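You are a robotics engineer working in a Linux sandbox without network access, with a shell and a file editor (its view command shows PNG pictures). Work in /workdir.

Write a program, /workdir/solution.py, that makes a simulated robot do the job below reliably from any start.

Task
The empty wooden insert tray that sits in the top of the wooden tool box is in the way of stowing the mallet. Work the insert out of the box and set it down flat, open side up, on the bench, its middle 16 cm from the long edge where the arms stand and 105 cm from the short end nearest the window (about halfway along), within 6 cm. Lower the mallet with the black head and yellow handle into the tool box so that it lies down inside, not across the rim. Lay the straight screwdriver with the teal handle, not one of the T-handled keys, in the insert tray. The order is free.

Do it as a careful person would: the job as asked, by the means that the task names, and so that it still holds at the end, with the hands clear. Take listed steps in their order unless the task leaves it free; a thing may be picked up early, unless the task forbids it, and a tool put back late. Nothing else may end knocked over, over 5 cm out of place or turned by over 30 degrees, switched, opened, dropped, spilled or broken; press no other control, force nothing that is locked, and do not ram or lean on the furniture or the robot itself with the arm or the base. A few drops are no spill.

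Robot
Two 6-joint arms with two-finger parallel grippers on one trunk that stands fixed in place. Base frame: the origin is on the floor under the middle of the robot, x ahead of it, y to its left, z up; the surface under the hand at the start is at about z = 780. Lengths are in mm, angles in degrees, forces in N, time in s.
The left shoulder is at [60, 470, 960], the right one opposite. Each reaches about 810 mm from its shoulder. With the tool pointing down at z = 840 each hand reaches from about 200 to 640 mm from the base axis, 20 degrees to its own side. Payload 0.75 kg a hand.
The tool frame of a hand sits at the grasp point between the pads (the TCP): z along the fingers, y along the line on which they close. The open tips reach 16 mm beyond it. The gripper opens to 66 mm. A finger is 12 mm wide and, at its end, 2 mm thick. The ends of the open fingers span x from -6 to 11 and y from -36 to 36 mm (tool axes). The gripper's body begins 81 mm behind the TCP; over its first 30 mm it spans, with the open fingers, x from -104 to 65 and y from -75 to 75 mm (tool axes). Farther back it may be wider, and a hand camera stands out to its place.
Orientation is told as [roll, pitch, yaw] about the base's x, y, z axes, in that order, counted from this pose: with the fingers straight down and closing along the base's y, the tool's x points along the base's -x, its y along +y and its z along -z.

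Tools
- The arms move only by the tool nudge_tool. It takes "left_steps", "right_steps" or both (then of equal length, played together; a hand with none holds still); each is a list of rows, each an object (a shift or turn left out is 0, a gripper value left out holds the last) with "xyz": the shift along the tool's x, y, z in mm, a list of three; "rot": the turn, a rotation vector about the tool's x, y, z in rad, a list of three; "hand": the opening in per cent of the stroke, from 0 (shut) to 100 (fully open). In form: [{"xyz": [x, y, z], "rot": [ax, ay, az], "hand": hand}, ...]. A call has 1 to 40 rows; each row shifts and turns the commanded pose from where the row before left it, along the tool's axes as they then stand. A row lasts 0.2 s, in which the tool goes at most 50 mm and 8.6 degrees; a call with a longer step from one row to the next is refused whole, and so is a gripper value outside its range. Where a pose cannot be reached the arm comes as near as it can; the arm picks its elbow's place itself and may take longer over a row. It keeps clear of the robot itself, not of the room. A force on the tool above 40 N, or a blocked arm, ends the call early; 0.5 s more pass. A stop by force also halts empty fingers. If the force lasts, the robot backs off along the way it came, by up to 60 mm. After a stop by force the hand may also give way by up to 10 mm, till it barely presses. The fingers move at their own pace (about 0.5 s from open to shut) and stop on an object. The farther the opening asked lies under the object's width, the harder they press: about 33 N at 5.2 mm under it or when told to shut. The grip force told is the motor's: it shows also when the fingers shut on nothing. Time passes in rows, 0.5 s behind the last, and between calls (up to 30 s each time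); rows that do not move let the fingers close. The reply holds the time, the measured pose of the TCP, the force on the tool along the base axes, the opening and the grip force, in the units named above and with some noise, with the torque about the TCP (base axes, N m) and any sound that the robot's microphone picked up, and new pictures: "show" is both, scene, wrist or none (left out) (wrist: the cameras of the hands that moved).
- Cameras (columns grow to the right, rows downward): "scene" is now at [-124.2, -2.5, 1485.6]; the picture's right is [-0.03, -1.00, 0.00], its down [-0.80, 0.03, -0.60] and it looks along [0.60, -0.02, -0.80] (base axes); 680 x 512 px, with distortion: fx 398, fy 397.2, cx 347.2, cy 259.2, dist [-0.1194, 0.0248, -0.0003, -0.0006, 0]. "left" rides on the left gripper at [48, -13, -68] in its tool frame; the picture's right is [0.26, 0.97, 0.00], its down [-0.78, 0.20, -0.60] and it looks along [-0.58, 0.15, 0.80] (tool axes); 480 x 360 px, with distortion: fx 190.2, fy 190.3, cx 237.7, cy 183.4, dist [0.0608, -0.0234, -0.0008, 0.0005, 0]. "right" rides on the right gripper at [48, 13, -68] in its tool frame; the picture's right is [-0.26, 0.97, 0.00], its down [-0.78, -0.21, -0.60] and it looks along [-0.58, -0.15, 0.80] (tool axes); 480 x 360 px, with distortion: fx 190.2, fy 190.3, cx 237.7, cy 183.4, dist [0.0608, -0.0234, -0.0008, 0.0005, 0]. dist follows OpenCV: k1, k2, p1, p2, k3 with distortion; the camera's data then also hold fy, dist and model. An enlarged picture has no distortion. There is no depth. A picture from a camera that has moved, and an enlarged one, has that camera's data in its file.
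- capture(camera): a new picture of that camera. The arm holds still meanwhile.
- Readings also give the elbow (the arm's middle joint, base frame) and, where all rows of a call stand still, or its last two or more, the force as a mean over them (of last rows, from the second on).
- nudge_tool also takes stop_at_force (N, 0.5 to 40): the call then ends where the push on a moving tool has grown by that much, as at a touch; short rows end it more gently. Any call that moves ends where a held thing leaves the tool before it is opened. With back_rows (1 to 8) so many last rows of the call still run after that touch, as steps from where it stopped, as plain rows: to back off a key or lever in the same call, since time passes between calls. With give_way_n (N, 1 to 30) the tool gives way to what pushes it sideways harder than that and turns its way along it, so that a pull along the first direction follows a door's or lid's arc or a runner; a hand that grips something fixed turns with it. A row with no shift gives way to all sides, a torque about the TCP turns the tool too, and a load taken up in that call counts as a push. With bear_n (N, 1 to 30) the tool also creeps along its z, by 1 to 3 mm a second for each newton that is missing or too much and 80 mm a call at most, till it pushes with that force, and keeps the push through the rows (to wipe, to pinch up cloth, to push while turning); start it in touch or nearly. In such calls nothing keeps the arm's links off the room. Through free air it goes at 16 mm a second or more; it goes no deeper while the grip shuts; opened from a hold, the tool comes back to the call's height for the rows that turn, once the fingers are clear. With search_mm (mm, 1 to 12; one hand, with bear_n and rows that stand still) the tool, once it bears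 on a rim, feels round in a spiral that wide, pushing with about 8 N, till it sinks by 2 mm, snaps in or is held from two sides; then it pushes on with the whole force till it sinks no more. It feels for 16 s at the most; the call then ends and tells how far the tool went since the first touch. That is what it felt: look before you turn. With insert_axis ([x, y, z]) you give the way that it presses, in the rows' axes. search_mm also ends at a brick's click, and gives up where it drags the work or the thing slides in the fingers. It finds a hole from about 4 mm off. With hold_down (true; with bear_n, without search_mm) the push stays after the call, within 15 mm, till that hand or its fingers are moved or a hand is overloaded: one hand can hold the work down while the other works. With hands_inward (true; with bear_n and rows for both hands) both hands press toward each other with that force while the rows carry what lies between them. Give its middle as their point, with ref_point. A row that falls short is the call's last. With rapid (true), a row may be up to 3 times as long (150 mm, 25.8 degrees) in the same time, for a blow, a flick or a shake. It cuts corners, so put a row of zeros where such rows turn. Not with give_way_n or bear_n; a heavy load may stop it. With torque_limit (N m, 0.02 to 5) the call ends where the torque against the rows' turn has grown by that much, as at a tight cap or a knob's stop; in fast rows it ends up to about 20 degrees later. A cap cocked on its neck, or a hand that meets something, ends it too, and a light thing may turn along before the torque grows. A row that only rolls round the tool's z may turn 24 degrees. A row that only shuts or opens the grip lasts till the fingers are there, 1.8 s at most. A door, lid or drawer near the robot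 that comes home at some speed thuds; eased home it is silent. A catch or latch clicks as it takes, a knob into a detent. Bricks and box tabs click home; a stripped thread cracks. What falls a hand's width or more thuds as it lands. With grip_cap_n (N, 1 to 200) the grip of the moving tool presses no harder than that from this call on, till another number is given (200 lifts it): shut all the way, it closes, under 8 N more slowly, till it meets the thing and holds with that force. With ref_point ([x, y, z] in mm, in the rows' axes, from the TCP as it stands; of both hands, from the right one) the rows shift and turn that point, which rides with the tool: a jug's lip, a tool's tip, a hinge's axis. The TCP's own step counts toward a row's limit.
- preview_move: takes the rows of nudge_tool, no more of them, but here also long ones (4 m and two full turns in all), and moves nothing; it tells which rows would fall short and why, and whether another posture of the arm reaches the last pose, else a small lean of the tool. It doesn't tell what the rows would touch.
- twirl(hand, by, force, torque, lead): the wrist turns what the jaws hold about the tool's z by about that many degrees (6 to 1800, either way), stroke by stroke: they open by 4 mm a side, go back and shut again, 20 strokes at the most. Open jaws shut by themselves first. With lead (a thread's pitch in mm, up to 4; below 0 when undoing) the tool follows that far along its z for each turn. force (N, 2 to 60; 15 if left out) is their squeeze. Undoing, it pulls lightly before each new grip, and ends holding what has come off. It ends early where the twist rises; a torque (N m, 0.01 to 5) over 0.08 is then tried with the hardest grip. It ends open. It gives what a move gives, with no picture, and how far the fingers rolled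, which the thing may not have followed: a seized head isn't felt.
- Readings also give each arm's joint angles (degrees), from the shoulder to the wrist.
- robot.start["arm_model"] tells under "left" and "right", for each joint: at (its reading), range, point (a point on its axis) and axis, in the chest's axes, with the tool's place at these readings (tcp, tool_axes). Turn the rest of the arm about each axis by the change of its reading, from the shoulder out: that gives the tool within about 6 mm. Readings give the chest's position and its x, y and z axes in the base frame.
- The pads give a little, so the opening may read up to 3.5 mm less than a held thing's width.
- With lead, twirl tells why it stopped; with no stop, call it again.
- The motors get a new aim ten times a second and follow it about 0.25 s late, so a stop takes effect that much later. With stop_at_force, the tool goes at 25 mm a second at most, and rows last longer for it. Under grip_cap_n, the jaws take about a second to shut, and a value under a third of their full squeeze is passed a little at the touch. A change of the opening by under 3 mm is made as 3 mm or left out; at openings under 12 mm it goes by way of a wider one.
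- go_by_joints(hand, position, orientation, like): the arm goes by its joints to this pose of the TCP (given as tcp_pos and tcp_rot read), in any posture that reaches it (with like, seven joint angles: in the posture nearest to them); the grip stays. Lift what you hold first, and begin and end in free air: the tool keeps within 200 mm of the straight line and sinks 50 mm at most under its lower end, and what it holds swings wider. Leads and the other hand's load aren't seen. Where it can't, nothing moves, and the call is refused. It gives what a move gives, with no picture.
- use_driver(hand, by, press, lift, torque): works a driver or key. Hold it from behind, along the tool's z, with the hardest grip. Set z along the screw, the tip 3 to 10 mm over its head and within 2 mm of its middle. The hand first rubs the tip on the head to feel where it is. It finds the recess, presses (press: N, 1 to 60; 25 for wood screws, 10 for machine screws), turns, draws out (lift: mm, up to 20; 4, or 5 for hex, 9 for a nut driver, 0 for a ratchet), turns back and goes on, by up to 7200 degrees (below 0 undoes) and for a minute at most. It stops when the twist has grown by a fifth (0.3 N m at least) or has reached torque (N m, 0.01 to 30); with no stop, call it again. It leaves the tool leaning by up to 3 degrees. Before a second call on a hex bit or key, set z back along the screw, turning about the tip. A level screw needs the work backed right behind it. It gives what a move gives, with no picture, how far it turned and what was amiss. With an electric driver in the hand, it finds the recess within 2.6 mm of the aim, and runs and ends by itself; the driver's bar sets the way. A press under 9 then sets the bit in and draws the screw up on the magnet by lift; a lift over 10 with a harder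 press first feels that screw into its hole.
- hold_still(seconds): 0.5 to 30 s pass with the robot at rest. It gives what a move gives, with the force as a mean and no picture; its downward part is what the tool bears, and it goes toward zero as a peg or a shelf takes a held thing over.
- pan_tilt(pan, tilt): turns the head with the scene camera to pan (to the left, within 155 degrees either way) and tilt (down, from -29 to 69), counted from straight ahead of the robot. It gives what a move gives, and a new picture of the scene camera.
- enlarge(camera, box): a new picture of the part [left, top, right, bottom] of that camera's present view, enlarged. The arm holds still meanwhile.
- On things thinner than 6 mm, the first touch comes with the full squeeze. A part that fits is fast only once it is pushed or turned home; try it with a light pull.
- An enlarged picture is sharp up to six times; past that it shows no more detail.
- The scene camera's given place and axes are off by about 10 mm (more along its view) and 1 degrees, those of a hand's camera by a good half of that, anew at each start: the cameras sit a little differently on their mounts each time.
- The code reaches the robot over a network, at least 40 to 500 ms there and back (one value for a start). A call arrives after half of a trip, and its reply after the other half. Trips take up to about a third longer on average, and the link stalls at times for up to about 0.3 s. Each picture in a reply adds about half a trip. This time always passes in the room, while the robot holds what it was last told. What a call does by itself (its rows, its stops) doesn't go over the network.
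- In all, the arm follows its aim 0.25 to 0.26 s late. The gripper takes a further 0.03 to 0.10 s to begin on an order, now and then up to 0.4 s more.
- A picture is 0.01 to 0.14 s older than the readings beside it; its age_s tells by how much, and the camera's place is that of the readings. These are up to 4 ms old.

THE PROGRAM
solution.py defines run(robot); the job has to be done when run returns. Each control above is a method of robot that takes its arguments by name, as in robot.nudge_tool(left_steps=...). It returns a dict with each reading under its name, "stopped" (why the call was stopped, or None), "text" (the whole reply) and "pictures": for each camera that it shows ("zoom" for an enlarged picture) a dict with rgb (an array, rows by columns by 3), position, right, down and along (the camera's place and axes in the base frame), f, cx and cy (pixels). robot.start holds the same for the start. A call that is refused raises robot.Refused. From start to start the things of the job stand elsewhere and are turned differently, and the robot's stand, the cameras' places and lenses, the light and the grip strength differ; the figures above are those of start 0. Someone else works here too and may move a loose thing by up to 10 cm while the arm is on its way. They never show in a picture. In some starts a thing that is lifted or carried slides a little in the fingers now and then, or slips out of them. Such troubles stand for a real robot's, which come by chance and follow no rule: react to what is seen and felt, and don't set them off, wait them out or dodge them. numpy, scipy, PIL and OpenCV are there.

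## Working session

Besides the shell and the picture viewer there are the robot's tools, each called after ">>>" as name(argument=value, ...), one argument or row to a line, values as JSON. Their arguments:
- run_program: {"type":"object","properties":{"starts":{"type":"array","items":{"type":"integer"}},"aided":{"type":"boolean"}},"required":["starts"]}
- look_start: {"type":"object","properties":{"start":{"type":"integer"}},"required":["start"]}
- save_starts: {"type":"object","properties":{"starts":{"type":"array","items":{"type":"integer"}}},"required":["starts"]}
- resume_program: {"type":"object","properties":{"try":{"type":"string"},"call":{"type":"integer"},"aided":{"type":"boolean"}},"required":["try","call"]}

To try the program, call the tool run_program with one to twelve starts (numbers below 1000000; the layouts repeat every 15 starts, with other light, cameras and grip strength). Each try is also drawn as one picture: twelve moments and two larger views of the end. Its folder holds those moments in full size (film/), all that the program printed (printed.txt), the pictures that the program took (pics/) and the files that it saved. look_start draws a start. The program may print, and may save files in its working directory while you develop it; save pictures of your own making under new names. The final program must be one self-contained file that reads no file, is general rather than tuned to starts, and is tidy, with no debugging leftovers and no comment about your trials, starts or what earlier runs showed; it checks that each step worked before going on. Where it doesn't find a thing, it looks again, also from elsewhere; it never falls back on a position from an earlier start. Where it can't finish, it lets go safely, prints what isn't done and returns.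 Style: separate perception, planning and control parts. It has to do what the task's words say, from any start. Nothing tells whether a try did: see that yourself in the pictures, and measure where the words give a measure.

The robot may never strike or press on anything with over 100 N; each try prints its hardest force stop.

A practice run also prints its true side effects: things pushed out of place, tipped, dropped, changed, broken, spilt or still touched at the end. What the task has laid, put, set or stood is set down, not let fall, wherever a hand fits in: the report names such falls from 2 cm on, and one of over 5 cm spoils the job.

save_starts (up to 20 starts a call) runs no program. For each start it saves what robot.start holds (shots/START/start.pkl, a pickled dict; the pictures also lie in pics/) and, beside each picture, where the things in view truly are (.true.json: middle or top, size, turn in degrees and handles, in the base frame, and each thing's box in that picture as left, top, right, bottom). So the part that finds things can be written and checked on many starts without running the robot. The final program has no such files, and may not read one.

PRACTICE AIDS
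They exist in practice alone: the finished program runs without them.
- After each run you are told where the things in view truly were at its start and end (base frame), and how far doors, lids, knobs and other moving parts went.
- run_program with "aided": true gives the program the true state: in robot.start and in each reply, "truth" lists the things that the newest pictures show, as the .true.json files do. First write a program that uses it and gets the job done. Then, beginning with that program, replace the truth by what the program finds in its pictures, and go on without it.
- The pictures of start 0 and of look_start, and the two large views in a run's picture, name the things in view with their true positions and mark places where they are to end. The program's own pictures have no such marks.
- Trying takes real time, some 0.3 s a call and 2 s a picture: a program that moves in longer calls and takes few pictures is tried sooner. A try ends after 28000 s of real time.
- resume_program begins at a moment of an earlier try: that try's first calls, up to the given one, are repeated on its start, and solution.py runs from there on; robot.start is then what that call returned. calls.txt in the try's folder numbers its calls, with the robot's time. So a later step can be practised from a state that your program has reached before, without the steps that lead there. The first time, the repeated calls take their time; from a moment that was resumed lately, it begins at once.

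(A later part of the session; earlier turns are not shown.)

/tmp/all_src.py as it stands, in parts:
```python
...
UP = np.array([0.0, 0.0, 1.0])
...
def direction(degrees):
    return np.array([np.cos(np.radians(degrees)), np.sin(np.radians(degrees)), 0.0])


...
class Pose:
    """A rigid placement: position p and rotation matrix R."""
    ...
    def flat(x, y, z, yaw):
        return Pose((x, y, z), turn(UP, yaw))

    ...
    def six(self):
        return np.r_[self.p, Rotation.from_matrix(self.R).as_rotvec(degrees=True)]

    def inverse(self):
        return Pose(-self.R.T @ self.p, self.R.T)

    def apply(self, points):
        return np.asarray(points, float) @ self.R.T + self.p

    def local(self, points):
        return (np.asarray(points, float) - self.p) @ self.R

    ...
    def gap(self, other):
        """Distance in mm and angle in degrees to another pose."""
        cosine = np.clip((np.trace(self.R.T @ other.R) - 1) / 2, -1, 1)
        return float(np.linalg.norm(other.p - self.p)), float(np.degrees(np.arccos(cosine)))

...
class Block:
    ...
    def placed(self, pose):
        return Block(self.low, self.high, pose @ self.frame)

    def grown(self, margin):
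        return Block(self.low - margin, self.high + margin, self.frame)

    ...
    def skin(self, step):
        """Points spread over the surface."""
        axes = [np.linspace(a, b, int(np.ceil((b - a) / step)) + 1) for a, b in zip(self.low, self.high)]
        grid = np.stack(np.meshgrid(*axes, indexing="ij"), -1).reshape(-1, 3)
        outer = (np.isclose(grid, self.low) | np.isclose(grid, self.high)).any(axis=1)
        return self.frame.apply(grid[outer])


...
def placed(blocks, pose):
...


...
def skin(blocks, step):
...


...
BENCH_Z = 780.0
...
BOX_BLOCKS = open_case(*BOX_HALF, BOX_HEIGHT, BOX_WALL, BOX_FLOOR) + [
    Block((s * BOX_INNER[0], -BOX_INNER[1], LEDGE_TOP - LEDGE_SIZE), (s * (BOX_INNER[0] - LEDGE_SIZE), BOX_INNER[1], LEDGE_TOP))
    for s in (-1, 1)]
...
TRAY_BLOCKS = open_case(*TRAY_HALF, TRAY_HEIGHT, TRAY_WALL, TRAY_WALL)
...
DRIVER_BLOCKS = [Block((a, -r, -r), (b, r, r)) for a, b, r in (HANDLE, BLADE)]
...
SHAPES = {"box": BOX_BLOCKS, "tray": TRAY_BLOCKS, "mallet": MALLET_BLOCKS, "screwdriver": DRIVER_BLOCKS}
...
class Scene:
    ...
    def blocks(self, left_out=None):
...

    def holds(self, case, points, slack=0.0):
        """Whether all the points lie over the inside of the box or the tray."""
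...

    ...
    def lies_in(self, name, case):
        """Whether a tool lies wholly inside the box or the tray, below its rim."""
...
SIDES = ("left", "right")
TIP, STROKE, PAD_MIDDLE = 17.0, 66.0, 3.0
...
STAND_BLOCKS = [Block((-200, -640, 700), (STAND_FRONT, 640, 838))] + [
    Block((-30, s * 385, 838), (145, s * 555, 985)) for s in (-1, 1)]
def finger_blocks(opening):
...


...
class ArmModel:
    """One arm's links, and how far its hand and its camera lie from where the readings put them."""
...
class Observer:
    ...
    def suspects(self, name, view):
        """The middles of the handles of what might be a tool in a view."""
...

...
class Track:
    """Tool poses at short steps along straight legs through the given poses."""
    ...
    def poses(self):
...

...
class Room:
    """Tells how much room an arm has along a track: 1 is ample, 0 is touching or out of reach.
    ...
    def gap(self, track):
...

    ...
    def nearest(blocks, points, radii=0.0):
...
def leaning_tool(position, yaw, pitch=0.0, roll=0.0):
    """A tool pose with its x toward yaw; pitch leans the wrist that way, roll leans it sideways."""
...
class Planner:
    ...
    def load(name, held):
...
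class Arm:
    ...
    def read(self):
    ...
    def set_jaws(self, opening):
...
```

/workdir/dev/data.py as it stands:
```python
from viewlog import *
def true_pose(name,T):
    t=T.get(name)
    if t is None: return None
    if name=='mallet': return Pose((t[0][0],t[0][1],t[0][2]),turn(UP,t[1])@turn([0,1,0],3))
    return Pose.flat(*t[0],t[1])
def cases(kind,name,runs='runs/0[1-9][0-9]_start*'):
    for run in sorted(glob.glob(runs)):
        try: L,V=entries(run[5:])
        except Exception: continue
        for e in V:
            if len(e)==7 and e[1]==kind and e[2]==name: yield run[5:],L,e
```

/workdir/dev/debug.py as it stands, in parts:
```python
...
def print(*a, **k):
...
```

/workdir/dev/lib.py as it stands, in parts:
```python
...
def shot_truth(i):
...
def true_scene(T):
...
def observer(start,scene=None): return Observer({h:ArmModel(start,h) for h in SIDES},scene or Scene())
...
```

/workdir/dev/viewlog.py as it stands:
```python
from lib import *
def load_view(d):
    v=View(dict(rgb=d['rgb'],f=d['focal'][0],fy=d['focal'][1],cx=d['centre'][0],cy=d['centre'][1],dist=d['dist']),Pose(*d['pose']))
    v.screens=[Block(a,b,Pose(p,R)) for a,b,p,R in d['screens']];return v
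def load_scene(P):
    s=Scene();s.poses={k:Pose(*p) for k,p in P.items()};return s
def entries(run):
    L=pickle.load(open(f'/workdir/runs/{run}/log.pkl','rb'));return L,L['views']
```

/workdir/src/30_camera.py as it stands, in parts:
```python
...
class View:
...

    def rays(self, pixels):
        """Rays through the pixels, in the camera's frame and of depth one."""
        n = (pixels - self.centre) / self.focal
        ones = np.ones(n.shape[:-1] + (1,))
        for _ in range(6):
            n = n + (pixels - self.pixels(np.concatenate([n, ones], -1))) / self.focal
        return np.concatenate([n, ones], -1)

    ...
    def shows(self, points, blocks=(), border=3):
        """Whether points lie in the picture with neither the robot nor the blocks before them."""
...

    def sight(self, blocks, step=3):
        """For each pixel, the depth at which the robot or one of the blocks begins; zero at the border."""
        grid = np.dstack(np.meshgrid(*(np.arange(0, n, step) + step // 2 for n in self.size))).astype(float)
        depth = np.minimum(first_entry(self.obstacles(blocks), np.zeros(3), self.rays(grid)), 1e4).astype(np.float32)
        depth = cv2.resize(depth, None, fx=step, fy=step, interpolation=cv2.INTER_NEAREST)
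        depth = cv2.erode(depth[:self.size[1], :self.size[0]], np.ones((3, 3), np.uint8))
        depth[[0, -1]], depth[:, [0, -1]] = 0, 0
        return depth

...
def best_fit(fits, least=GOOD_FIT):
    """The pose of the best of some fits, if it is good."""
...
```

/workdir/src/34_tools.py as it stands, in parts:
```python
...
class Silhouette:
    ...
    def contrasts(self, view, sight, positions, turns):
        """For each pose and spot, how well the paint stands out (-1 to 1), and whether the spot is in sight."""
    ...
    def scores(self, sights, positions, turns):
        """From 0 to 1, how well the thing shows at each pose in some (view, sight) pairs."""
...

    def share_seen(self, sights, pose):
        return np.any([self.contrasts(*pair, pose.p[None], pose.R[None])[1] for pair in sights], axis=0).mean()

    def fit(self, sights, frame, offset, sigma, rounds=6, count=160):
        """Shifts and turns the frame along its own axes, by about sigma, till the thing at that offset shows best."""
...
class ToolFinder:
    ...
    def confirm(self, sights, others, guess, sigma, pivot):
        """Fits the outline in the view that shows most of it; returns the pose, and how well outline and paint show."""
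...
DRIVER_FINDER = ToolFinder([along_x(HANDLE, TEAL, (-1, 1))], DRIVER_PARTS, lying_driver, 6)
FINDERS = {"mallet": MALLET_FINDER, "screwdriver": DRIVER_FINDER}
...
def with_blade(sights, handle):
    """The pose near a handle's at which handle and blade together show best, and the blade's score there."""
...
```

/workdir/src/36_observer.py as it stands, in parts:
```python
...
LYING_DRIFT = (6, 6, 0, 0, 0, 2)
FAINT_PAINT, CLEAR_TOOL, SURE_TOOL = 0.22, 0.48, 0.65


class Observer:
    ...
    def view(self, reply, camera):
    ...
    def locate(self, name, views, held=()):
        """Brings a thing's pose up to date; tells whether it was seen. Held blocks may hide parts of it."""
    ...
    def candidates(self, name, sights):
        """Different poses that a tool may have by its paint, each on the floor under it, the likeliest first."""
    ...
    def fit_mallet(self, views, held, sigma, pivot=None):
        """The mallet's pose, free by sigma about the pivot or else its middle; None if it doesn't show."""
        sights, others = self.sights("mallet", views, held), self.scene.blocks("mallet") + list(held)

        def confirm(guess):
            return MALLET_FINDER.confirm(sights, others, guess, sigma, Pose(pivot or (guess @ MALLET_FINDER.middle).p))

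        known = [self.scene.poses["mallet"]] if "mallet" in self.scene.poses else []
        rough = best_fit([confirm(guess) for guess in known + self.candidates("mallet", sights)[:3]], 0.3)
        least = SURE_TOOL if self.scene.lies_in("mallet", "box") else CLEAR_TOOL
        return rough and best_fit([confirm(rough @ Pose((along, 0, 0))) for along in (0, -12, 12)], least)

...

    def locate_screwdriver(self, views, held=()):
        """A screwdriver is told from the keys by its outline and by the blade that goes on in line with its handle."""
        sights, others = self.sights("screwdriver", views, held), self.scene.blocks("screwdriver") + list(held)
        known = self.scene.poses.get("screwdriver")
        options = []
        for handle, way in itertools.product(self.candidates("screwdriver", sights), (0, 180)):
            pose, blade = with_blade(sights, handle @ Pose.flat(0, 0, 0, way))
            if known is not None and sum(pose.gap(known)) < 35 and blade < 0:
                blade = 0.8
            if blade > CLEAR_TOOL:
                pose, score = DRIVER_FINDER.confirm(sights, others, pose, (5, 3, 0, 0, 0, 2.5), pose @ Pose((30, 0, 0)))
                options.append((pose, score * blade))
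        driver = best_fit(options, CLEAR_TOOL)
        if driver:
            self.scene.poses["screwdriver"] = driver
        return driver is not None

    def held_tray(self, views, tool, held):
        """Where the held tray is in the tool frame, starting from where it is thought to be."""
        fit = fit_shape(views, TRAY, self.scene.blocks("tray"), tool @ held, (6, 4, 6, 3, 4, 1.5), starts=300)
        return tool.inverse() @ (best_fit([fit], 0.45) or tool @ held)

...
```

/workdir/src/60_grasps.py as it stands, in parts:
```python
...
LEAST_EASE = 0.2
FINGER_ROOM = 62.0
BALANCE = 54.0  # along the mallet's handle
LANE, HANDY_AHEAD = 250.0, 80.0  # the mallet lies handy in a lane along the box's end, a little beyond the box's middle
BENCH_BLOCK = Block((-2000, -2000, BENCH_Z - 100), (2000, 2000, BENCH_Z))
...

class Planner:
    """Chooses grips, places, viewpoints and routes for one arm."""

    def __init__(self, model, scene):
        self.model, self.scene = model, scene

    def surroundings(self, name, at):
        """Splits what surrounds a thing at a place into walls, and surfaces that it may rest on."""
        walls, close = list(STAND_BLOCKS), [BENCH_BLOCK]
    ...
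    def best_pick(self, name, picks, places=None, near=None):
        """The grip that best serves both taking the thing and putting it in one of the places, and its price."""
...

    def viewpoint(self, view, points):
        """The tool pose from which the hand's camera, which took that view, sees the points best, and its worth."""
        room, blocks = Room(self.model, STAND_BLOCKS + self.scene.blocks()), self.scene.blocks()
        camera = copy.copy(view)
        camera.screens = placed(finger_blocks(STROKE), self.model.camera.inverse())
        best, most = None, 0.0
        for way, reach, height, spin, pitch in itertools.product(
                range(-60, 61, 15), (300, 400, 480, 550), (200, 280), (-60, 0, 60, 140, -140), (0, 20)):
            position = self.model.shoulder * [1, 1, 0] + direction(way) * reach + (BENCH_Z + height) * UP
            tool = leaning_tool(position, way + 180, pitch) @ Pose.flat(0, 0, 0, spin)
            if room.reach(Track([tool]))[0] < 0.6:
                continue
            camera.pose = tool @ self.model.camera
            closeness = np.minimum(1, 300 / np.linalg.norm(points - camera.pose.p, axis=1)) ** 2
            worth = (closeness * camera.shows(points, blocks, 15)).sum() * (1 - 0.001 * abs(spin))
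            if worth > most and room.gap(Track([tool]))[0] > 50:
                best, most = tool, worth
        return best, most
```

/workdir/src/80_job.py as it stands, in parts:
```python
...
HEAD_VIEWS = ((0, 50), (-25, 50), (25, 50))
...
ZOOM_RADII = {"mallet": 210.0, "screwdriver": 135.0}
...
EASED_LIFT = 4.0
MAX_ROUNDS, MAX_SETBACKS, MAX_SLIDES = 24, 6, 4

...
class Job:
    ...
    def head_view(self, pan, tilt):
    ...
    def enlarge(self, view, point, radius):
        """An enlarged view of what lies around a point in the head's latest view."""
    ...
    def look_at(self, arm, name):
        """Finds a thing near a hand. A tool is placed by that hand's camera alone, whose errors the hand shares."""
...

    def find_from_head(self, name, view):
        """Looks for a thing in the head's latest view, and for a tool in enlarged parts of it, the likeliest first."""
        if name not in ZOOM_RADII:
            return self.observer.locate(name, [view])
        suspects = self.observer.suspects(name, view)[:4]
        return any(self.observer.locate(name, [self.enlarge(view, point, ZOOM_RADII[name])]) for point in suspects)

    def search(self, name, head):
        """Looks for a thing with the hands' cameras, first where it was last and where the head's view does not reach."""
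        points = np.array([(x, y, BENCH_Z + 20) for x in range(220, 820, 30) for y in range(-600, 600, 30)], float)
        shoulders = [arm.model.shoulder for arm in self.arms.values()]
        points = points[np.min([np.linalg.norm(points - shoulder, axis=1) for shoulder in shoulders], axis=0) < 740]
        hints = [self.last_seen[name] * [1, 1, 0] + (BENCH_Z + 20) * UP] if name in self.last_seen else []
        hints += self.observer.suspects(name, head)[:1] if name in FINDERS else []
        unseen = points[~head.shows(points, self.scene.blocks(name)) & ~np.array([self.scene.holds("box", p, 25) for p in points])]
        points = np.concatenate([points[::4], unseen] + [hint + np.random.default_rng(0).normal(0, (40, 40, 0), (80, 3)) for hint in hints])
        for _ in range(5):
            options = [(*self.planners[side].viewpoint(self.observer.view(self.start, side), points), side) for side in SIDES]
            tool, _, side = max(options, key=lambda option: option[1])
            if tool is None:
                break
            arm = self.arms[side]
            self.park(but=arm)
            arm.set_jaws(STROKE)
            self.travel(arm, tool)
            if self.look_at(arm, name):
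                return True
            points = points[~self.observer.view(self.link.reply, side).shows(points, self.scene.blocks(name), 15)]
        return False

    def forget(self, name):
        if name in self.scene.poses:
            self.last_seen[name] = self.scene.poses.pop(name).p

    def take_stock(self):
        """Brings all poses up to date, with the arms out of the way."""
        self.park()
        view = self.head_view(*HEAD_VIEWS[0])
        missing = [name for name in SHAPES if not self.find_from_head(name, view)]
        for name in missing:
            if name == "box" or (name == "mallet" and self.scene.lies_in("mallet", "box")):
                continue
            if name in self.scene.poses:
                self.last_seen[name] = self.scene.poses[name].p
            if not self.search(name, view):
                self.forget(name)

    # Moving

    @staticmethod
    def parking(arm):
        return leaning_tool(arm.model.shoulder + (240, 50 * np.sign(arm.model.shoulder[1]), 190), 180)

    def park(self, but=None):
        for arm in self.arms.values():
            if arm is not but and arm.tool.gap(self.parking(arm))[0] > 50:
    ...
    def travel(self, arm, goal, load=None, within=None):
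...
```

```bash
cd /workdir && cat src/50_kinematics.py; sed -n 1,60p src/25_robot_shape.py
```

```text
# ----------------------------------------------------------------------------
# Planning: reach, clearance and routes
# ----------------------------------------------------------------------------

AMPLE_REACH, LIFTING_REACH = 75.0, 125.0  # reach to spare, in general and for lifting the mallet


class Track:
    """Tool poses at short steps along straight legs through the given poses."""

    def __init__(self, poses, mm=20.0, degrees=8.0):
        points, turns = [poses[0].p[None]], [poses[0].R[None]]
        for a, b in zip(poses, poses[1:]):
            spin = Rotation.from_matrix(a.R.T @ b.R).as_rotvec()
            count = int(np.ceil(max(np.linalg.norm(b.p - a.p) / mm, np.degrees(np.linalg.norm(spin)) / degrees, 1e-6)))
            shares = np.arange(1, count + 1)[:, None] / count
            points.append(a.p + shares * (b.p - a.p))
            turns.append(a.R @ Rotation.from_rotvec(shares * spin).as_matrix())
        self.p, self.R = np.concatenate(points), np.concatenate(turns)

    def poses(self):
        return [Pose(p, R) for p, R in zip(self.p, self.R)]

    def carry(self, points):
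        return points @ self.R.transpose(0, 2, 1) + self.p[:, None]


class Room:
    """Tells how much room an arm has along a track: 1 is ample, 0 is touching or out of reach.

    Walls are kept clear of by everything. Fingers and load may touch the close blocks, and the rest
    of the arm may come nearer to these than to walls.
    """

    AMPLE_GAP, AMPLE_TRAVEL = 25.0, 10.0
    PALM = skin(PALM_BLOCKS, 22)
    FOREARM_SHARES = np.linspace(0, 1, 11)[:, None]
    FOREARM_RADII = np.array([40, 40, 40, 40, 38, 26, 26, 26, 50, 55, 55])

    def __init__(self, model, walls, close=(), opening=STROKE, load=None, ample_reach=AMPLE_REACH):
        self.model, self.walls, self.close, self.ample_reach = model, list(walls), list(close), ample_reach
        self.soft = skin(finger_blocks(opening), 25)
        if load is not None:
            self.soft = np.concatenate([self.soft, load])

    def reach(self, track):
        _, _, spare, travel = self.model.posture(track)
        return np.minimum(spare / self.ample_reach, travel / self.AMPLE_TRAVEL)

    def gap(self, track):
        elbows, wrists, _, _ = self.model.posture(track)
        forearm = wrists[:, None] + self.FOREARM_SHARES * (elbows - wrists)[:, None]
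        palm = track.carry(self.PALM)
        hand = np.concatenate([palm, track.carry(self.soft)], axis=1)
        return np.min([self.nearest(self.walls, hand), 2 * self.nearest(self.close, palm),
                       self.nearest(self.walls + self.close, forearm, self.FOREARM_RADII)], axis=0)

    @staticmethod
    def nearest(blocks, points, radii=0.0):
        gap = np.full(len(points), 100.0)
        middle = points.mean(axis=1)
        extent = np.linalg.norm(points - middle[:, None], axis=2).max(axis=1) + np.max(radii)
        for block in blocks:
            near = block.distance(middle) - extent < np.minimum(gap, 50)
            if near.any():
                gap[near] = np.minimum(gap[near], (block.distance(points[near]) - radii).min(axis=1))
        return gap

    def ease(self, poses, wanted=-np.inf):
        """The least room on the way through the poses; an upper bound of it once it falls below wanted."""
        track = Track(poses)
        reach = min(1.0, self.reach(track).min())
        return reach if reach <= max(wanted, 0) else reach * min(1.0, self.gap(track).min() / self.AMPLE_GAP)


def leaning_tool(position, yaw, pitch=0.0, roll=0.0):
    """A tool pose with its x toward yaw; pitch leans the wrist that way, roll leans it sideways."""
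    return Pose(position, turn(UP, yaw + 180) @ turn([1, 0, 0], roll) @ turn([0, 1, 0], -pitch) @ TOOL_DOWN)


def backed(tool, distance):
    return tool.shifted(-distance * tool.R[:, 2])


def plan_route(room, start, goal, clearance, count):
    """Poses from start to goal that keep clear and stay high, turning the tool mainly about the vertical."""
    rng = np.random.default_rng(1)
    ends = Track([start, goal], 1e4, 360.0)
    end_gaps, least_reach = room.gap(ends) - 3, min(0.4, room.reach(ends).min() - 0.05)

    def cost(a, b):
        track = Track([a, b], 30.0, 12.0)
        reach = room.reach(track)
        if reach.min() < least_reach:
            return np.inf
        gap = room.gap(track)
        least_gap = (end_gaps + 0.2 * np.linalg.norm(track.p[:, None] - ends.p, axis=2)).min(axis=1)
        if (gap < np.minimum(least_gap, clearance)).any():
            return np.inf
        unease = (np.maximum(0, 1 - gap / 45) ** 2 * 12 + np.maximum(0, 1 - reach) ** 2 * 4
                  + np.clip((BENCH_Z + 200 - track.p[:, 2]) / 200, 0, 1) * 3)
        return length(a, b) * (1 + unease.mean())

    def length(a, b):
        distance, angle = a.gap(b)
        return np.hypot(distance, 1.5 * angle) + 15

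    if cost(start, goal) < (8.0 if start.gap(goal)[0] < 160 else 1.15) * length(start, goal):
        return [start, goal]
    nodes = [start, goal]
    for _ in range(count * 12):
        base = nodes[rng.integers(2)]
        inward = (room.model.shoulder - base.p) * [1, 1, 0]
        if rng.random() < 0.4:
            position, spin = base.p + inward * rng.uniform(0, 0.3) + UP * rng.uniform(10, 200), rng.normal(0, 10)
        else:
            position = start.p + rng.random() * (goal.p - start.p) + inward * rng.uniform(0, 0.35) + rng.normal(0, 50, 3)
            position[2], spin = rng.uniform(BENCH_Z + 100, BENCH_Z + 340), rng.uniform(-180, 180)
        node = Pose(position, turn(UP, spin) @ base.R)
        if room.ease([node], 0.45) > 0.45:
            nodes.append(node)
            if len(nodes) == count:
                break
    costs = np.array([[length(a, b) for b in nodes] for a in nodes])
    known = np.zeros(costs.shape, bool)
    for _ in range(1500):
        total, before = dijkstra(costs, indices=0, return_predecessors=True)
        if not np.isfinite(total[1]):
            return None
        path = [1]
        while path[0] != 0:
            path.insert(0, before[path[0]])
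        unknown = [(i, j) for i, j in zip(path, path[1:]) if not known[i, j]]
        if not unknown:
            return [nodes[i] for i in path]
        for i, j in unknown:
            costs[i, j] = costs[j, i] = cost(nodes[i], nodes[j])
            known[i, j] = known[j, i] = True
    return None


# ----------------------------------------------------------------------------
# What the robot looks like (its hand in the tool frame, its stand in the base frame)
# ----------------------------------------------------------------------------

SIDES = ("left", "right")
TIP, STROKE, PAD_MIDDLE = 17.0, 66.0, 3.0
PALM_BLOCKS = [Block((-28, -75, -116), (26, 75, -81)), Block((-104, -26, -140), (-28, 26, -84)),
               Block((42, -24, -88), (65, 24, -67)), Block((-36, -36, -215), (36, 36, -116))]
STAND_FRONT = 182.0
STAND_BLOCKS = [Block((-200, -640, 700), (STAND_FRONT, 640, 838))] + [
    Block((-30, s * 385, 838), (145, s * 555, 985)) for s in (-1, 1)]


def finger_blocks(opening):
    steps = ((TIP, 2, -4, 10, 7), (2, -14, -8, 15, 14), (-14, -30, -11, 18, 23), (-30, -44, -13, 23, 31), (-44, -81, -18, 30, 42))
    return [Block((x0, s * opening / 2, z0), (x1, s * (opening / 2 + thick), z1))
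            for s in (-1, 1) for z0, z1, x0, x1, thick in steps]


def fingertips(opening):
    return np.array([(x, s * (opening / 2 + 1), TIP) for x in (-3, 9) for s in (-1, 1)])


def finger_edges(side, opening):
    """The fingers' outline as the camera on that hand sees it."""
    near, y, end = (-1 if side == "left" else 1), opening / 2 + 1.2, 20.7
    edges = [((8.2, near * (y - 2.5), end), (13.2, near * (y + 8.7), -5)), ((8.2, -near * y, end), (14, -near * y, -5))]
    for s in (-1, 1):
        edges += [((8.2, s * y, end), (-2.8, s * y, end)), ((-2.8, s * y, end), (-10, s * y, -20))]
    return edges


def read_pose(reply, side):
    angles = Rotation.from_euler("xyz", reply[side + "_tcp_rot"], degrees=True)
    return Pose(reply[side + "_tcp_pos"], angles.as_matrix() @ TOOL_DOWN)


class ArmModel:
    """One arm's links, and how far its hand and its camera lie from where the readings put them."""

    SAG = 10.0

    def __init__(self, start, side):
        self.side = side
        model = start["arm_model"][side]
        points = np.array(model["point"]) + start["chest position"]
        self.shoulder, elbow, wrist = points[1], points[3], points[5]
        self.upper, self.fore = np.linalg.norm(elbow - self.shoulder), np.linalg.norm(wrist - elbow)
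        self.hand = np.linalg.norm(np.array(model["tcp"]) + start["chest position"] - wrist)
        self.sense = np.sign(model["axis"][0][2])
        self.limits = np.array(model["range"])[[0, 1, 3, 4, 5, 6]]
        self.crook = np.radians(model["at"][3]) - np.arccos(unit(elbow - self.shoulder) @ unit(wrist - elbow))
        self.offset, self.twist = np.zeros(3), np.eye(3)
        self.camera = read_pose(start, side).inverse() @ told_pose(start["pictures"][side])

    def facing(self, points, turns):
        """For tool poses, the turn about the vertical that takes the base's x into the plane of the arm."""
        x, y, _ = (points - self.hand * turns[..., 2] - self.shoulder).T
        return Rotation.from_rotvec(np.multiply.outer(np.arctan2(y, x), UP)).as_matrix()
```

```bash
cd /workdir && cat > dev/t53.py <<'E'
# jumps of true positions while no hand holds the thing
from data import *
for run in sorted(glob.glob('runs/0[012][0-9]_start*')):
    try: L=pickle.load(open(run+'/log.pkl','rb'))
    except Exception: continue
    last={}
    for i,(c,k,r) in enumerate(L['log']):
        for t in r.get('truth') or []:
            if t['name'] in('rubber mallet','teal screwdriver','tool tray','wooden tool box') and 'centre' in t:
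                p=np.array(t['centre'],float)
                if t['name'] in last:
                    j,q,y=last[t['name']]
                    held=any(min(x[2].get('left_gripper_width',66),x[2].get('right_gripper_width',66))<30 and max(x[2].get('left_grasp_force',0),x[2].get('right_grasp_force',0))>5 for x in L['log'][j:i+1])
                    if np.linalg.norm(p-q)>12 and not held: print(run[5:],j+1,i+1,t['name'],q,p-q,round(t['yaw']-y))
                last[t['name']]=(i,p,t['yaw'])
E
python dev/t53.py
```

```text
Traceback (most recent call last):
  File "/workdir/dev/t53.py", line 7, in <module>
    for i,(c,k,r) in enumerate(L['log']):
                               ~^^^^^^^
TypeError: list indices must be integers or slices, not str
```

```bash
cd /workdir && sed -i 's/    last={}/    last={}\n    if not isinstance(L,dict): continue/' dev/t53.py && python dev/t53.py; cat dev/t38.py
```

```text
009_start1 115 116 rubber mallet [ 399. -510. 1201.] [ 164.   20. -381.] -24
from lib import *
import time
def sp(M,*poses): return [int(M.posture(Track([p]))[2][0]) for p in poses]
for i in (map(int,sys.argv[1:]) if len(sys.argv)>1 else range(15)):
    st=pickle.load(open(f'shots/{i}/start.pkl','rb'));s=true_scene(shot_truth(i));s.poses['tray']=Pose(s.tray_goal)
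    M=ArmModel(st,'right');P=Planner(M,s)
    for k in range(3):
        t0=time.time();m=s.poses['mallet'];pick,price=P.best_pick('mallet',mallet_picks,mallet_places)
        after=m.shifted(mallet_slide(s))
        print(i,m.p[:2],round(m.yaw),f'direct {price:.2f}',pick and (round(P.pick_ease('mallet',pick,-9),2),sp(M,pick.ready,pick.tool,pick.carried)),'slide',(after.p-m.p)[:2],round(after.yaw),round(time.time()-t0),end=' ')
        if pick and price<.5 and min(sp(M,pick.tool,pick.carried))>90: print();break
        t0=time.time();pull,price=P.best_pick('mallet',mallet_pulls)
        print(f'pull {price:.2f}',pull and (desc(pull.tool),pull.held.inverse().p,sp(M,pull.ready,pull.tool)),round(time.time()-t0))
        if not pull: break
        s.poses['mallet']=afterTraceback (most recent call last):
  File "/workdir/dev/t53.py", line 8, in <module>
    for i,(c,k,r) in enumerate(L['log']):
          ^^^^^^^
ValueError: too many values to unpack (expected 3)
```

```bash
cd /workdir && sed -i 's/runs\/0\[012\]\[0-9\]_start\*/runs\/0[12][0-9]_start*/' dev/t53.py && python dev/t53.py; grep -n "mallet" runs/022_start120/dbg.txt | sed -n 3,9p | cut -c1-170;  grep -n "mallet" runs/022_start122/dbg.txt | sed -n 6,12p | cut -c1-170
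```

```text
47:[55] locate mallet True [ 598.7 -329.4 808.4] -160.7 ERRmid [-4.3 -7.5 -0.7] -0.7 truetilt 0
49:[56] pick r mallet_picks 0.21 [ 553.3 -345.3 798.4] x-161 t20>-161 (3s)
51:[59] byhand mallet True [-7.1 4.1 2.6] [ 4.5 -0.2 -1.2] [ 660. -250.2 809. ] -157.1 ERRmid [-18. 5.1 -0. ] 2.9 truetilt 0
52:[59] pick r mallet_picks 0.76 [ 616.4 -268.6 799.2] x-157 t25>-157
53:Trying again: the mallet has moved.
56:[62] locate mallet True [ 675.8 -267.9 808.4] -159.7 ERRmid [-4.4 -7. -0.7] 0.3 truetilt 0
58:[63] pick r mallet_picks 0.63 [ 631.4 -284.3 798.6] x-160 t25>-160
53:[64] byhand mallet True [ 2. 3.7 -2.9] [-1.8 0.3 1. ] [ 734. -306.2 809. ] 178.2 ERRmid [ 5.8 -1.1 -0. ] 0.2 truetilt 0
63:[78] locate mallet True [ 520.4 -299.3 809. ] 178.2 ERRmid [-0.9 -3.2 -0. ] 1.2 truetilt 0
65:[79] pick r mallet_picks 0.09 [ 462.7 -297.5 797.7] x-2 t5>-2
67:[82] byhand mallet True [ 2. 3.7 -1. ] [-1.9 -0.5 1. ] [ 517.7 -347.9 809. ] 173.0 ERRmid [ 0.3 4.1 -0. ] -0.0 truetilt 0
68:[82] pick r mallet_picks 0.19 [ 460.4 -340.8 797.7] x-7 t5>-7
70:[84] byhand mallet True [ 2. 3.7 -0.1] [ 0. -1.3 1.1] [ 518.2 -345.8 809. ] 173.1 ERRmid [ 0.8 5.8 -0. ] 0.1 truetilt 0
76:[94] held mallet [57.3 0. -6.8] d [ 1.3 0.6 -0.6] hand [-5. 5.9 -4.5 -0.2 2.8 -1.3] tilt 5.9 ERRmid [-4.9 -3.3 -2.1] 1.8 truetilt 1Traceback (most recent call last):
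  File "/workdir/dev/t53.py", line 8, in <module>
    for i,(c,k,r) in enumerate(L['log']):
          ^^^^^^^
ValueError: too many values to unpack (expected 3)
```

```bash
cd /workdir && python - <<'E'
import re
def sub(path,a,b,n=1):
    s=open(path).read();assert s.count(a)>=1,(path,a);open(path,'w').write(s.replace(a,b,n))
sub('src/30_camera.py','''    def rays(self, pixels):''','''    def scale(self, points):
        """Pixels per mm at the points."""
        return self.focal[0] / np.maximum(self.pose.local(points)[..., 2], 1e-3)

    def rays(self, pixels):''')
s=open('src/36_observer.py').read()
a=s.index('    def locate_screwdriver');b=s.index('    def held_tray')
s=s[:a]+'''    def locate_screwdriver(self, views, held=()):
        """Tells the screwdriver from the keys by its handle's outline, seen from near, and by the blade in line with it."""
        sights, others = self.sights("screwdriver", views, held), self.scene.blocks("screwdriver") + list(held)
        known = self.scene.poses.get("screwdriver")
        driver = best_fit([weigh_screwdriver(sights, others, handle, known) for handle in self.candidates("screwdriver", sights)
                           if max(view.scale(handle.p) for view in views) > TELLING_SCALE], CLEAR_DRIVER)
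        if driver:
            self.scene.poses["screwdriver"] = driver
        return driver is not None

'''+s[b:]
s=s.replace('FAINT_PAINT, CLEAR_TOOL, SURE_TOOL = 0.22, 0.48, 0.65\n','FAINT_PAINT, CLEAR_MALLET, SURE_MALLET, CLEAR_DRIVER = 0.22, 0.48, 0.65, 0.59\nTELLING_SCALE = 0.55  # pixels per mm\n').replace('SURE_TOOL if','SURE_MALLET if').replace('else CLEAR_TOOL','else CLEAR_MALLET')
open('src/36_observer.py','w').write(s)
s=open('src/34_tools.py').read()
s=s.rstrip('\n')+'''


def weigh_screwdriver(sights, others, handle, known):
    """The screwdriver's pose if a handle is its own, and how much speaks for that; known is its former pose, or None."""
    ways = []
    for way in (0, 180):
        guess, blade = with_blade(sights, handle @ Pose.flat(0, 0, 0, way))
        pose, edges = DRIVER_FINDER.confirm(sights, others, guess, (5, 3, 0, 0, 0, 2.5), guess @ Pose((30, 0, 0)))
        distance, angle = guess.gap(known) if known else (np.inf, np.inf)
        alike = distance < 130 and angle < 45
        if blade >= 0 or alike or ways:
            rank = (edges or 0.6) + 0.5 * (blade if blade >= 0 else 0.25) + 0.15 * alike
        ways.append((rank, pose if edges else guess, blade, alike, distance + angle < 35))
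    return None


'''
a=s.index('def weigh_screwdriver')
s=s[:a]+'''def weigh_screwdriver(sights, others, handle, known):
    """The screwdriver's pose if a handle is its own, and how much speaks for that; known is its former pose, or None."""
    paint, ways = DRIVER_FINDER.whole.scores(sights, handle.p[None], handle.R[None])[0], []
    for way in (0, 180):
        guess, blade = with_blade(sights, handle @ Pose.flat(0, 0, 0, way))
        pose, edges = DRIVER_FINDER.confirm(sights, others, guess, (5, 3, 0, 0, 0, 2.5), guess @ Pose((30, 0, 0)))
        distance, angle = guess.gap(known) if known else (np.inf, np.inf)
        alike, hidden = distance < 130 and angle < 45, blade < 0
        rank = (edges or 0.6) + 0.5 * (0.25 if hidden else blade) + 0.15 * alike
        evidence = paint + 0.5 * max(blade - 0.4, 0) + 0.14 * (distance + angle < 35 and (hidden or blade > 0.25))
        ways.append((rank, hidden and not alike, pose if edges else guess, evidence))
    _, _, pose, evidence = max(ways, key=lambda way: way[0])
    return pose, None if all(way[1] for way in ways) else evidence


'''
s=s.replace('''    def share_seen(self, sights, pose):
        return np.any([self.contrasts(*pair, pose.p[None], pose.R[None])[1] for pair in sights], axis=0).mean()

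''','')
open('src/34_tools.py','w').write(s)
E
cat > dev/t54.py <<'E'
from data import *
import multiprocessing as mp
def share(sights,pose): return np.any([DRIVER_FINDER.whole.contrasts(*pair,pose.p[None],pose.R[None])[1] for pair in sights],axis=0).mean()
def work(run):
    out=[];seen=set()
    try: L,V=entries(run)
    except Exception: return out
    for e in V:
        if len(e)!=7 or e[1]!='locate' or e[2]!='screwdriver' or e[6]['screwdriver'] is None: continue
        n,kind,name,vs,P,a,T=e
        views=[load_view(v) for v in vs];wrist=views[0].size[0]==480
        key=(T[name][0].round(-1).tobytes(),(views[0].pose.p/40).round().tobytes(),(views[0].pose.R[:,2]*15).round().tobytes(),(views[0].centre/60).round().tobytes())
        if key in seen: continue
        seen.add(key);t=true_pose(name,T)
        for keep in ((0,1) if name in P else (0,)):
            sc=load_scene(P);ob=observer(L['start'],sc)
            if not keep: sc.poses.pop(name,None)
            sh=share(ob.sights(name,views),t);r=ob.locate(name,views)
            err=(t.inverse()@sc.poses[name]).six()[[0,1,5]] if r else None
            out.append((run[9:],n,'W' if wrist else 'H',keep,round(float(sh),2),round(float(views[0].scale(t.p)),2),err))
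    return out
if __name__=='__main__':
    runs=[r[5:] for r in sorted(glob.glob('runs/0[1-9][0-9]_start*'))]
    with mp.Pool(2) as p: R=sum(p.map(work,runs,1),[])
    good=[r for r in R if r[6] is not None and abs(r[6][:2]).max()<20 and abs(r[6][2])<8]
    print(len(R),'good',len(good),'rms',np.sqrt(np.mean([r[6]**2 for r in good],axis=0)))
    for r in R:
        if r[6] is not None and not any(r is g for g in good): print('BAD',*r)
    for r in R:
        if r[6] is None and r[4]>.55 and r[5]>.5: print('miss',*r[:6],end='; ')
E
time OMP_NUM_THREADS=1 OPENBLAS_NUM_THREADS=1 python dev/t54.py
```

```text
270 good 182 rms [6.1 6.1 0.8]
BAD 48 16 H 0 0.72 0.34 [  92.5 -191.6   26. ]
miss 50 138 W 0 0.94 1.54; miss 53 115 W 0 1.0 1.32; miss 53 132 W 0 1.0 1.37; miss 68 232 W 0 0.94 1.44; miss 62 142 W 0 0.97 1.44; miss 83 21 W 0 1.0 0.8; miss 121 137 W 0 0.94 1.63; miss 122 148 W 0 1.0 1.37; miss 123 15 H 0 0.58 1.61; miss 123 18 H 0 0.56 1.54; miss 123 140 W 0 1.0 1.48; miss 123 159 W 0 1.0 1.43; miss 126 15 H 0 0.75 1.82; miss 129 20 W 0 1.0 0.54; miss 129 124 W 0 1.0 1.57; miss 131 157 W 0 1.0 1.24; miss 133 153 W 0 1.0 1.44; 
real	1m22.824s
user	2m34.284s
sys	0m2.119s
```

```bash
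cd /workdir && cat > dev/ed.py <<'E'
def sub(path,a,b):
    path='/workdir/src/'+path;s=open(path).read();assert s.count(a)==1,(path,s.count(a),a);open(path,'w').write(s.replace(a,b))
def between(path,a,b,new):
    path='/workdir/src/'+path;s=open(path).read();i=s.index(a);j=s.index(b,i) if b else len(s);open(path,'w').write(s[:i]+new+s[j:])
E
cd dev && python - <<'E'
from ed import *
sub('34_tools.py','paint + 0.5 * max(blade - 0.4, 0)','paint + 0.7 * max(blade - 0.55, 0)')
between('60_grasps.py','    def viewpoint(',None,'''    def viewpoint(self, view, points, weights):
        """The tool pose from which the hand's camera, which took that view, sees the points best, and its worth."""
        room, blocks = Room(self.model, STAND_BLOCKS + self.scene.blocks()), self.scene.blocks()
        camera = copy.copy(view)
        camera.screens = [block.grown(4) for block in placed(finger_blocks(STROKE), self.model.camera.inverse())]
        best, most = None, 0.0
        for way, reach, height, spin, pitch in itertools.product(
                range(-60, 61, 15), (300, 400, 480, 550), (200, 280), (-60, 0, 60, 140, -140), (0, 20)):
            position = self.model.shoulder * [1, 1, 0] + direction(way) * reach + (BENCH_Z + height) * UP
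            tool = leaning_tool(position, way + 180, pitch) @ Pose.flat(0, 0, 0, spin)
            if abs(position[1]) > WORK_WIDTH / 2 or room.reach(Track([tool]))[0] < 0.6:
                continue
            camera.pose = tool @ self.model.camera
            worth = weights @ camera.clarity(points, blocks) * (1 - 0.001 * abs(spin))
            if worth > most and room.gap(Track([tool]))[0] > 50:
                best, most = tool, worth
        return best, most


''')
sub('60_grasps.py','FINGER_ROOM = 62.0\n','FINGER_ROOM = 62.0\nWORK_WIDTH = 1120.0  # the stretch of the bench before the robot over which the hands move\n')
sub('30_camera.py','''    def sight(self, blocks, step=3):''','''    def clarity(self, points, blocks):
        """From 0 to 1, how well small things at the points could be made out."""
        return self.shows(points, blocks, 25) * np.minimum(1, 300 / np.linalg.norm(points - self.pose.p, axis=1)) ** 3

    def sight(self, blocks, step=3):''')
between('80_job.py','    def find_from_head(','    # Moving','''    def find_from_head(self, name, view):
        """Looks for a thing in the head's latest view, and for a tool in enlarged parts of it, the likeliest first."""
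        if name not in ZOOM_RADII:
            return self.observer.locate(name, [view])
        points = self.observer.suspects(name, view)[:4]
        if name in self.scene.poses:
            known = (self.scene.poses[name] @ FINDERS[name].middle).p
            if not view.shows(known[None], self.scene.blocks(name))[0]:
                return True
            points = [known] + [point for point in points if np.linalg.norm(point - known) > 30]
        return any(self.observer.locate(name, [self.enlarge(view, point, ZOOM_RADII[name])]) for point in points)

    def search(self, name, head):
        """Looks for a thing with the hands' cameras, first where it was last and where the head's view does not reach."""
        chances = Chances(self.scene, name, head, [arm.model.shoulder for arm in self.arms.values()])
        if name in self.last_seen:
            chances.hint(self.last_seen[name], 55.0, 200.0)
        view = head
        for _ in range(MAX_VIEWS):
            for rank, point in enumerate(self.observer.suspects(name, view)[:2] if name in FINDERS else []):
                chances.hint(point, 35.0, 80.0 / (1 + rank))
            options = [(*planner.viewpoint(self.observer.view(self.start, side), chances.points, chances.weights), side)
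                       for side, planner in self.planners.items()]
            tool, _, side = max(options, key=lambda option: option[1])
            if tool is None:
                break
            arm = self.arms[side]
            self.park(but=arm)
            arm.set_jaws(STROKE)
            self.travel(arm, tool)
            if self.look_at(arm, name):
                return True
            view = self.observer.view(self.link.reply, side)
            chances.rule_out(view)
        return False

    def forget(self, name):
        if name in self.scene.poses:
            self.last_seen[name] = self.scene.poses.pop(name).p

    def take_stock(self, doubted=()):
        """Brings all poses up to date, with the arms out of the way; doubted things are looked for from near."""
        self.park()
        view = self.head_view(*HEAD_VIEWS[0])
        missing = [name for name in SHAPES if name in doubted or not self.find_from_head(name, view)]
        for name in missing:
            if name == "box" or (name == "mallet" and self.scene.lies_in("mallet", "box") and name not in doubted):
                continue
            if name in self.scene.poses:
                self.last_seen[name] = self.scene.poses[name].p
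            if not self.search(name, view):
                self.forget(name)

''')
sub('60_grasps.py','class Planner:','''class Chances:
    """Points over the bench, each weighted by the chance that a missing thing lies there."""

    def __init__(self, scene, name, head, shoulders):
        self.blocks, self.hints = scene.blocks(name), []
        points = np.array([(x, y, BENCH_Z + 20) for x in range(220, 820, 30) for y in range(-600, 600, 30)], float)
        self.points = points[np.min([np.linalg.norm(points - shoulder, axis=1) for shoulder in shoulders], axis=0) < 740]
        unseen = ~head.shows(self.points, self.blocks) & ~np.array([scene.holds("box", point, 25) for point in self.points])
        self.weights = 0.15 + 0.6 * unseen

    def hint(self, point, spread, weight):
        """Adds weight around a point, unless that has been done before."""
        if all(np.linalg.norm(point - hint) > 40 for hint in self.hints):
            self.hints.append(point)
            cloud = (*point[:2], BENCH_Z + 20) + np.random.default_rng(0).normal(0, (spread, spread, 0), (80, 3))
            self.points, self.weights = np.concatenate([self.points, cloud]), np.r_[self.weights, np.full(80, weight / 80)]

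    def rule_out(self, view):
        self.weights = self.weights * (1 - 0.85 * view.clarity(self.points, self.blocks))


class Planner:''')
sub('80_job.py','MAX_ROUNDS, MAX_SETBACKS, MAX_SLIDES = 24, 6, 4','MAX_ROUNDS, MAX_SETBACKS, MAX_SLIDES, MAX_VIEWS, MAX_DOUBTS = 30, 6, 4, 6, 2')
E
cd ..; cat > dev/t55.py <<'E'
# planner on displaced screwdrivers
from lib import *
import time,multiprocessing as mp
def work(i):
    out=[]
    st=pickle.load(open(f'shots/{i}/start.pkl','rb'));s=true_scene(shot_truth(i));s.poses['tray']=Pose(s.tray_goal);s.poses.pop('mallet')
    P={h:Planner(ArmModel(st,h),s) for h in SIDES};d0=s.poses['screwdriver'];rng=np.random.default_rng(i);n=0
    while n<8:
        d=Pose.flat(*(d0.p+direction(rng.uniform(0,360))*rng.uniform(45,100)),d0.yaw+rng.normal(0,6))
        pts=d.apply(skin(DRIVER_BLOCKS,8))[None]
        if Room.nearest(s.blocks('screwdriver'),pts)[0]<1 or s.holds('tray',d.p,10) or s.holds('box',d.p,10): continue
        n+=1;s.poses['screwdriver']=d
        r=[P[h].best_pick('screwdriver',driver_picks,driver_places) for h in SIDES];price=min(x[1] for x in r)
        h=d.apply(skin(DRIVER_BLOCKS[:1],8))[None]
        out.append((i,d.p[:2].round(),round(d.yaw),round(price,2),'tray',int(Room.nearest(placed(TRAY_BLOCKS,s.poses['tray']),h)[0]),'box',int(Room.nearest(placed(BOX_BLOCKS,s.poses['box']),h)[0]),'far',int(np.linalg.norm(d.p[:2]-(60,470)))))
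    return out
if __name__=='__main__':
    with mp.Pool(2) as p: R=sum(p.map(work,range(15),1),[])
    print(len(R),np.percentile([min(r[3],9) for r in R],[25,50,75,85]))
    for r in R:
        if r[3]>.9: print(*r)
E
time OMP_NUM_THREADS=1 OPENBLAS_NUM_THREADS=1 python dev/t55.py
```

```text
120 [0.1 0.3 1.  1.2]
0 [478. 219.] 91 0.93 tray 6 box 5 far 487
1 [546. 324.] 88 inf tray 24 box 100 far 507
1 [539. 262.] 89 inf tray 17 box 47 far 521
4 [721. 357.] 90 0.95 tray 100 box 100 far 670
4 [585. 390.] 97 inf tray 9 box 100 far 530
4 [728. 290.] 89 1.13 tray 100 box 100 far 692
4 [580. 319.] 90 inf tray 8 box 100 far 541
4 [714. 302.] 77 1.22 tray 100 box 100 far 675
6 [752. 262.] -152 0.98 tray 100 box 100 far 722
6 [694. 200.] -147 0.99 tray 100 box 100 far 688
6 [658. 182.] -157 0.94 tray 100 box 100 far 663
7 [710. 313.] 65 1.41 tray 100 box 100 far 668
7 [692. 326.] 53 1.03 tray 100 box 100 far 647
7 [689. 270.] 69 1.11 tray 100 box 100 far 660
7 [589. 343.] 73 inf tray 8 box 100 far 544
8 [526. 415.] -86 inf tray 3 box 100 far 469
8 [534. 352.] -95 inf tray 9 box 100 far 488
9 [759. 219.] -158 1.28 tray 100 box 100 far 742
9 [732. 180.] -151 1.36 tray 100 box 100 far 731
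9 [778. 190.] -150 inf tray 100 box 100 far 770
9 [808. 267.] -143 inf tray 100 box 100 far 774
9 [730. 203.] -140 1.33 tray 100 box 100 far 721
9 [737. 166.] -134 inf tray 100 box 100 far 742
10 [777. 214.] -180 inf tray 100 box 100 far 760
10 [688. 145.] -172 1.04 tray 100 box 100 far 707
10 [809. 206.] -180 inf tray 100 box 100 far 794
10 [771. 208.] 174 inf tray 100 box 100 far 757
10 [783. 303.] 179 0.98 tray 100 box 100 far 742
10 [760. 180.] -171 inf tray 100 box 100 far 757
11 [622. 221.] 105 0.98 tray 50 box 43 far 614
11 [637. 215.] 104 0.96 tray 100 box 57 far 631
11 [688. 187.] 105 1.02 tray 100 box 100 far 689
11 [699. 197.] 101 1.11 tray 100 box 100 far 694
12 [702. 204.] -128 1.12 tray 100 box 100 far 694
real	1m56.861s
user	3m43.281s
sys	0m0.160s
```

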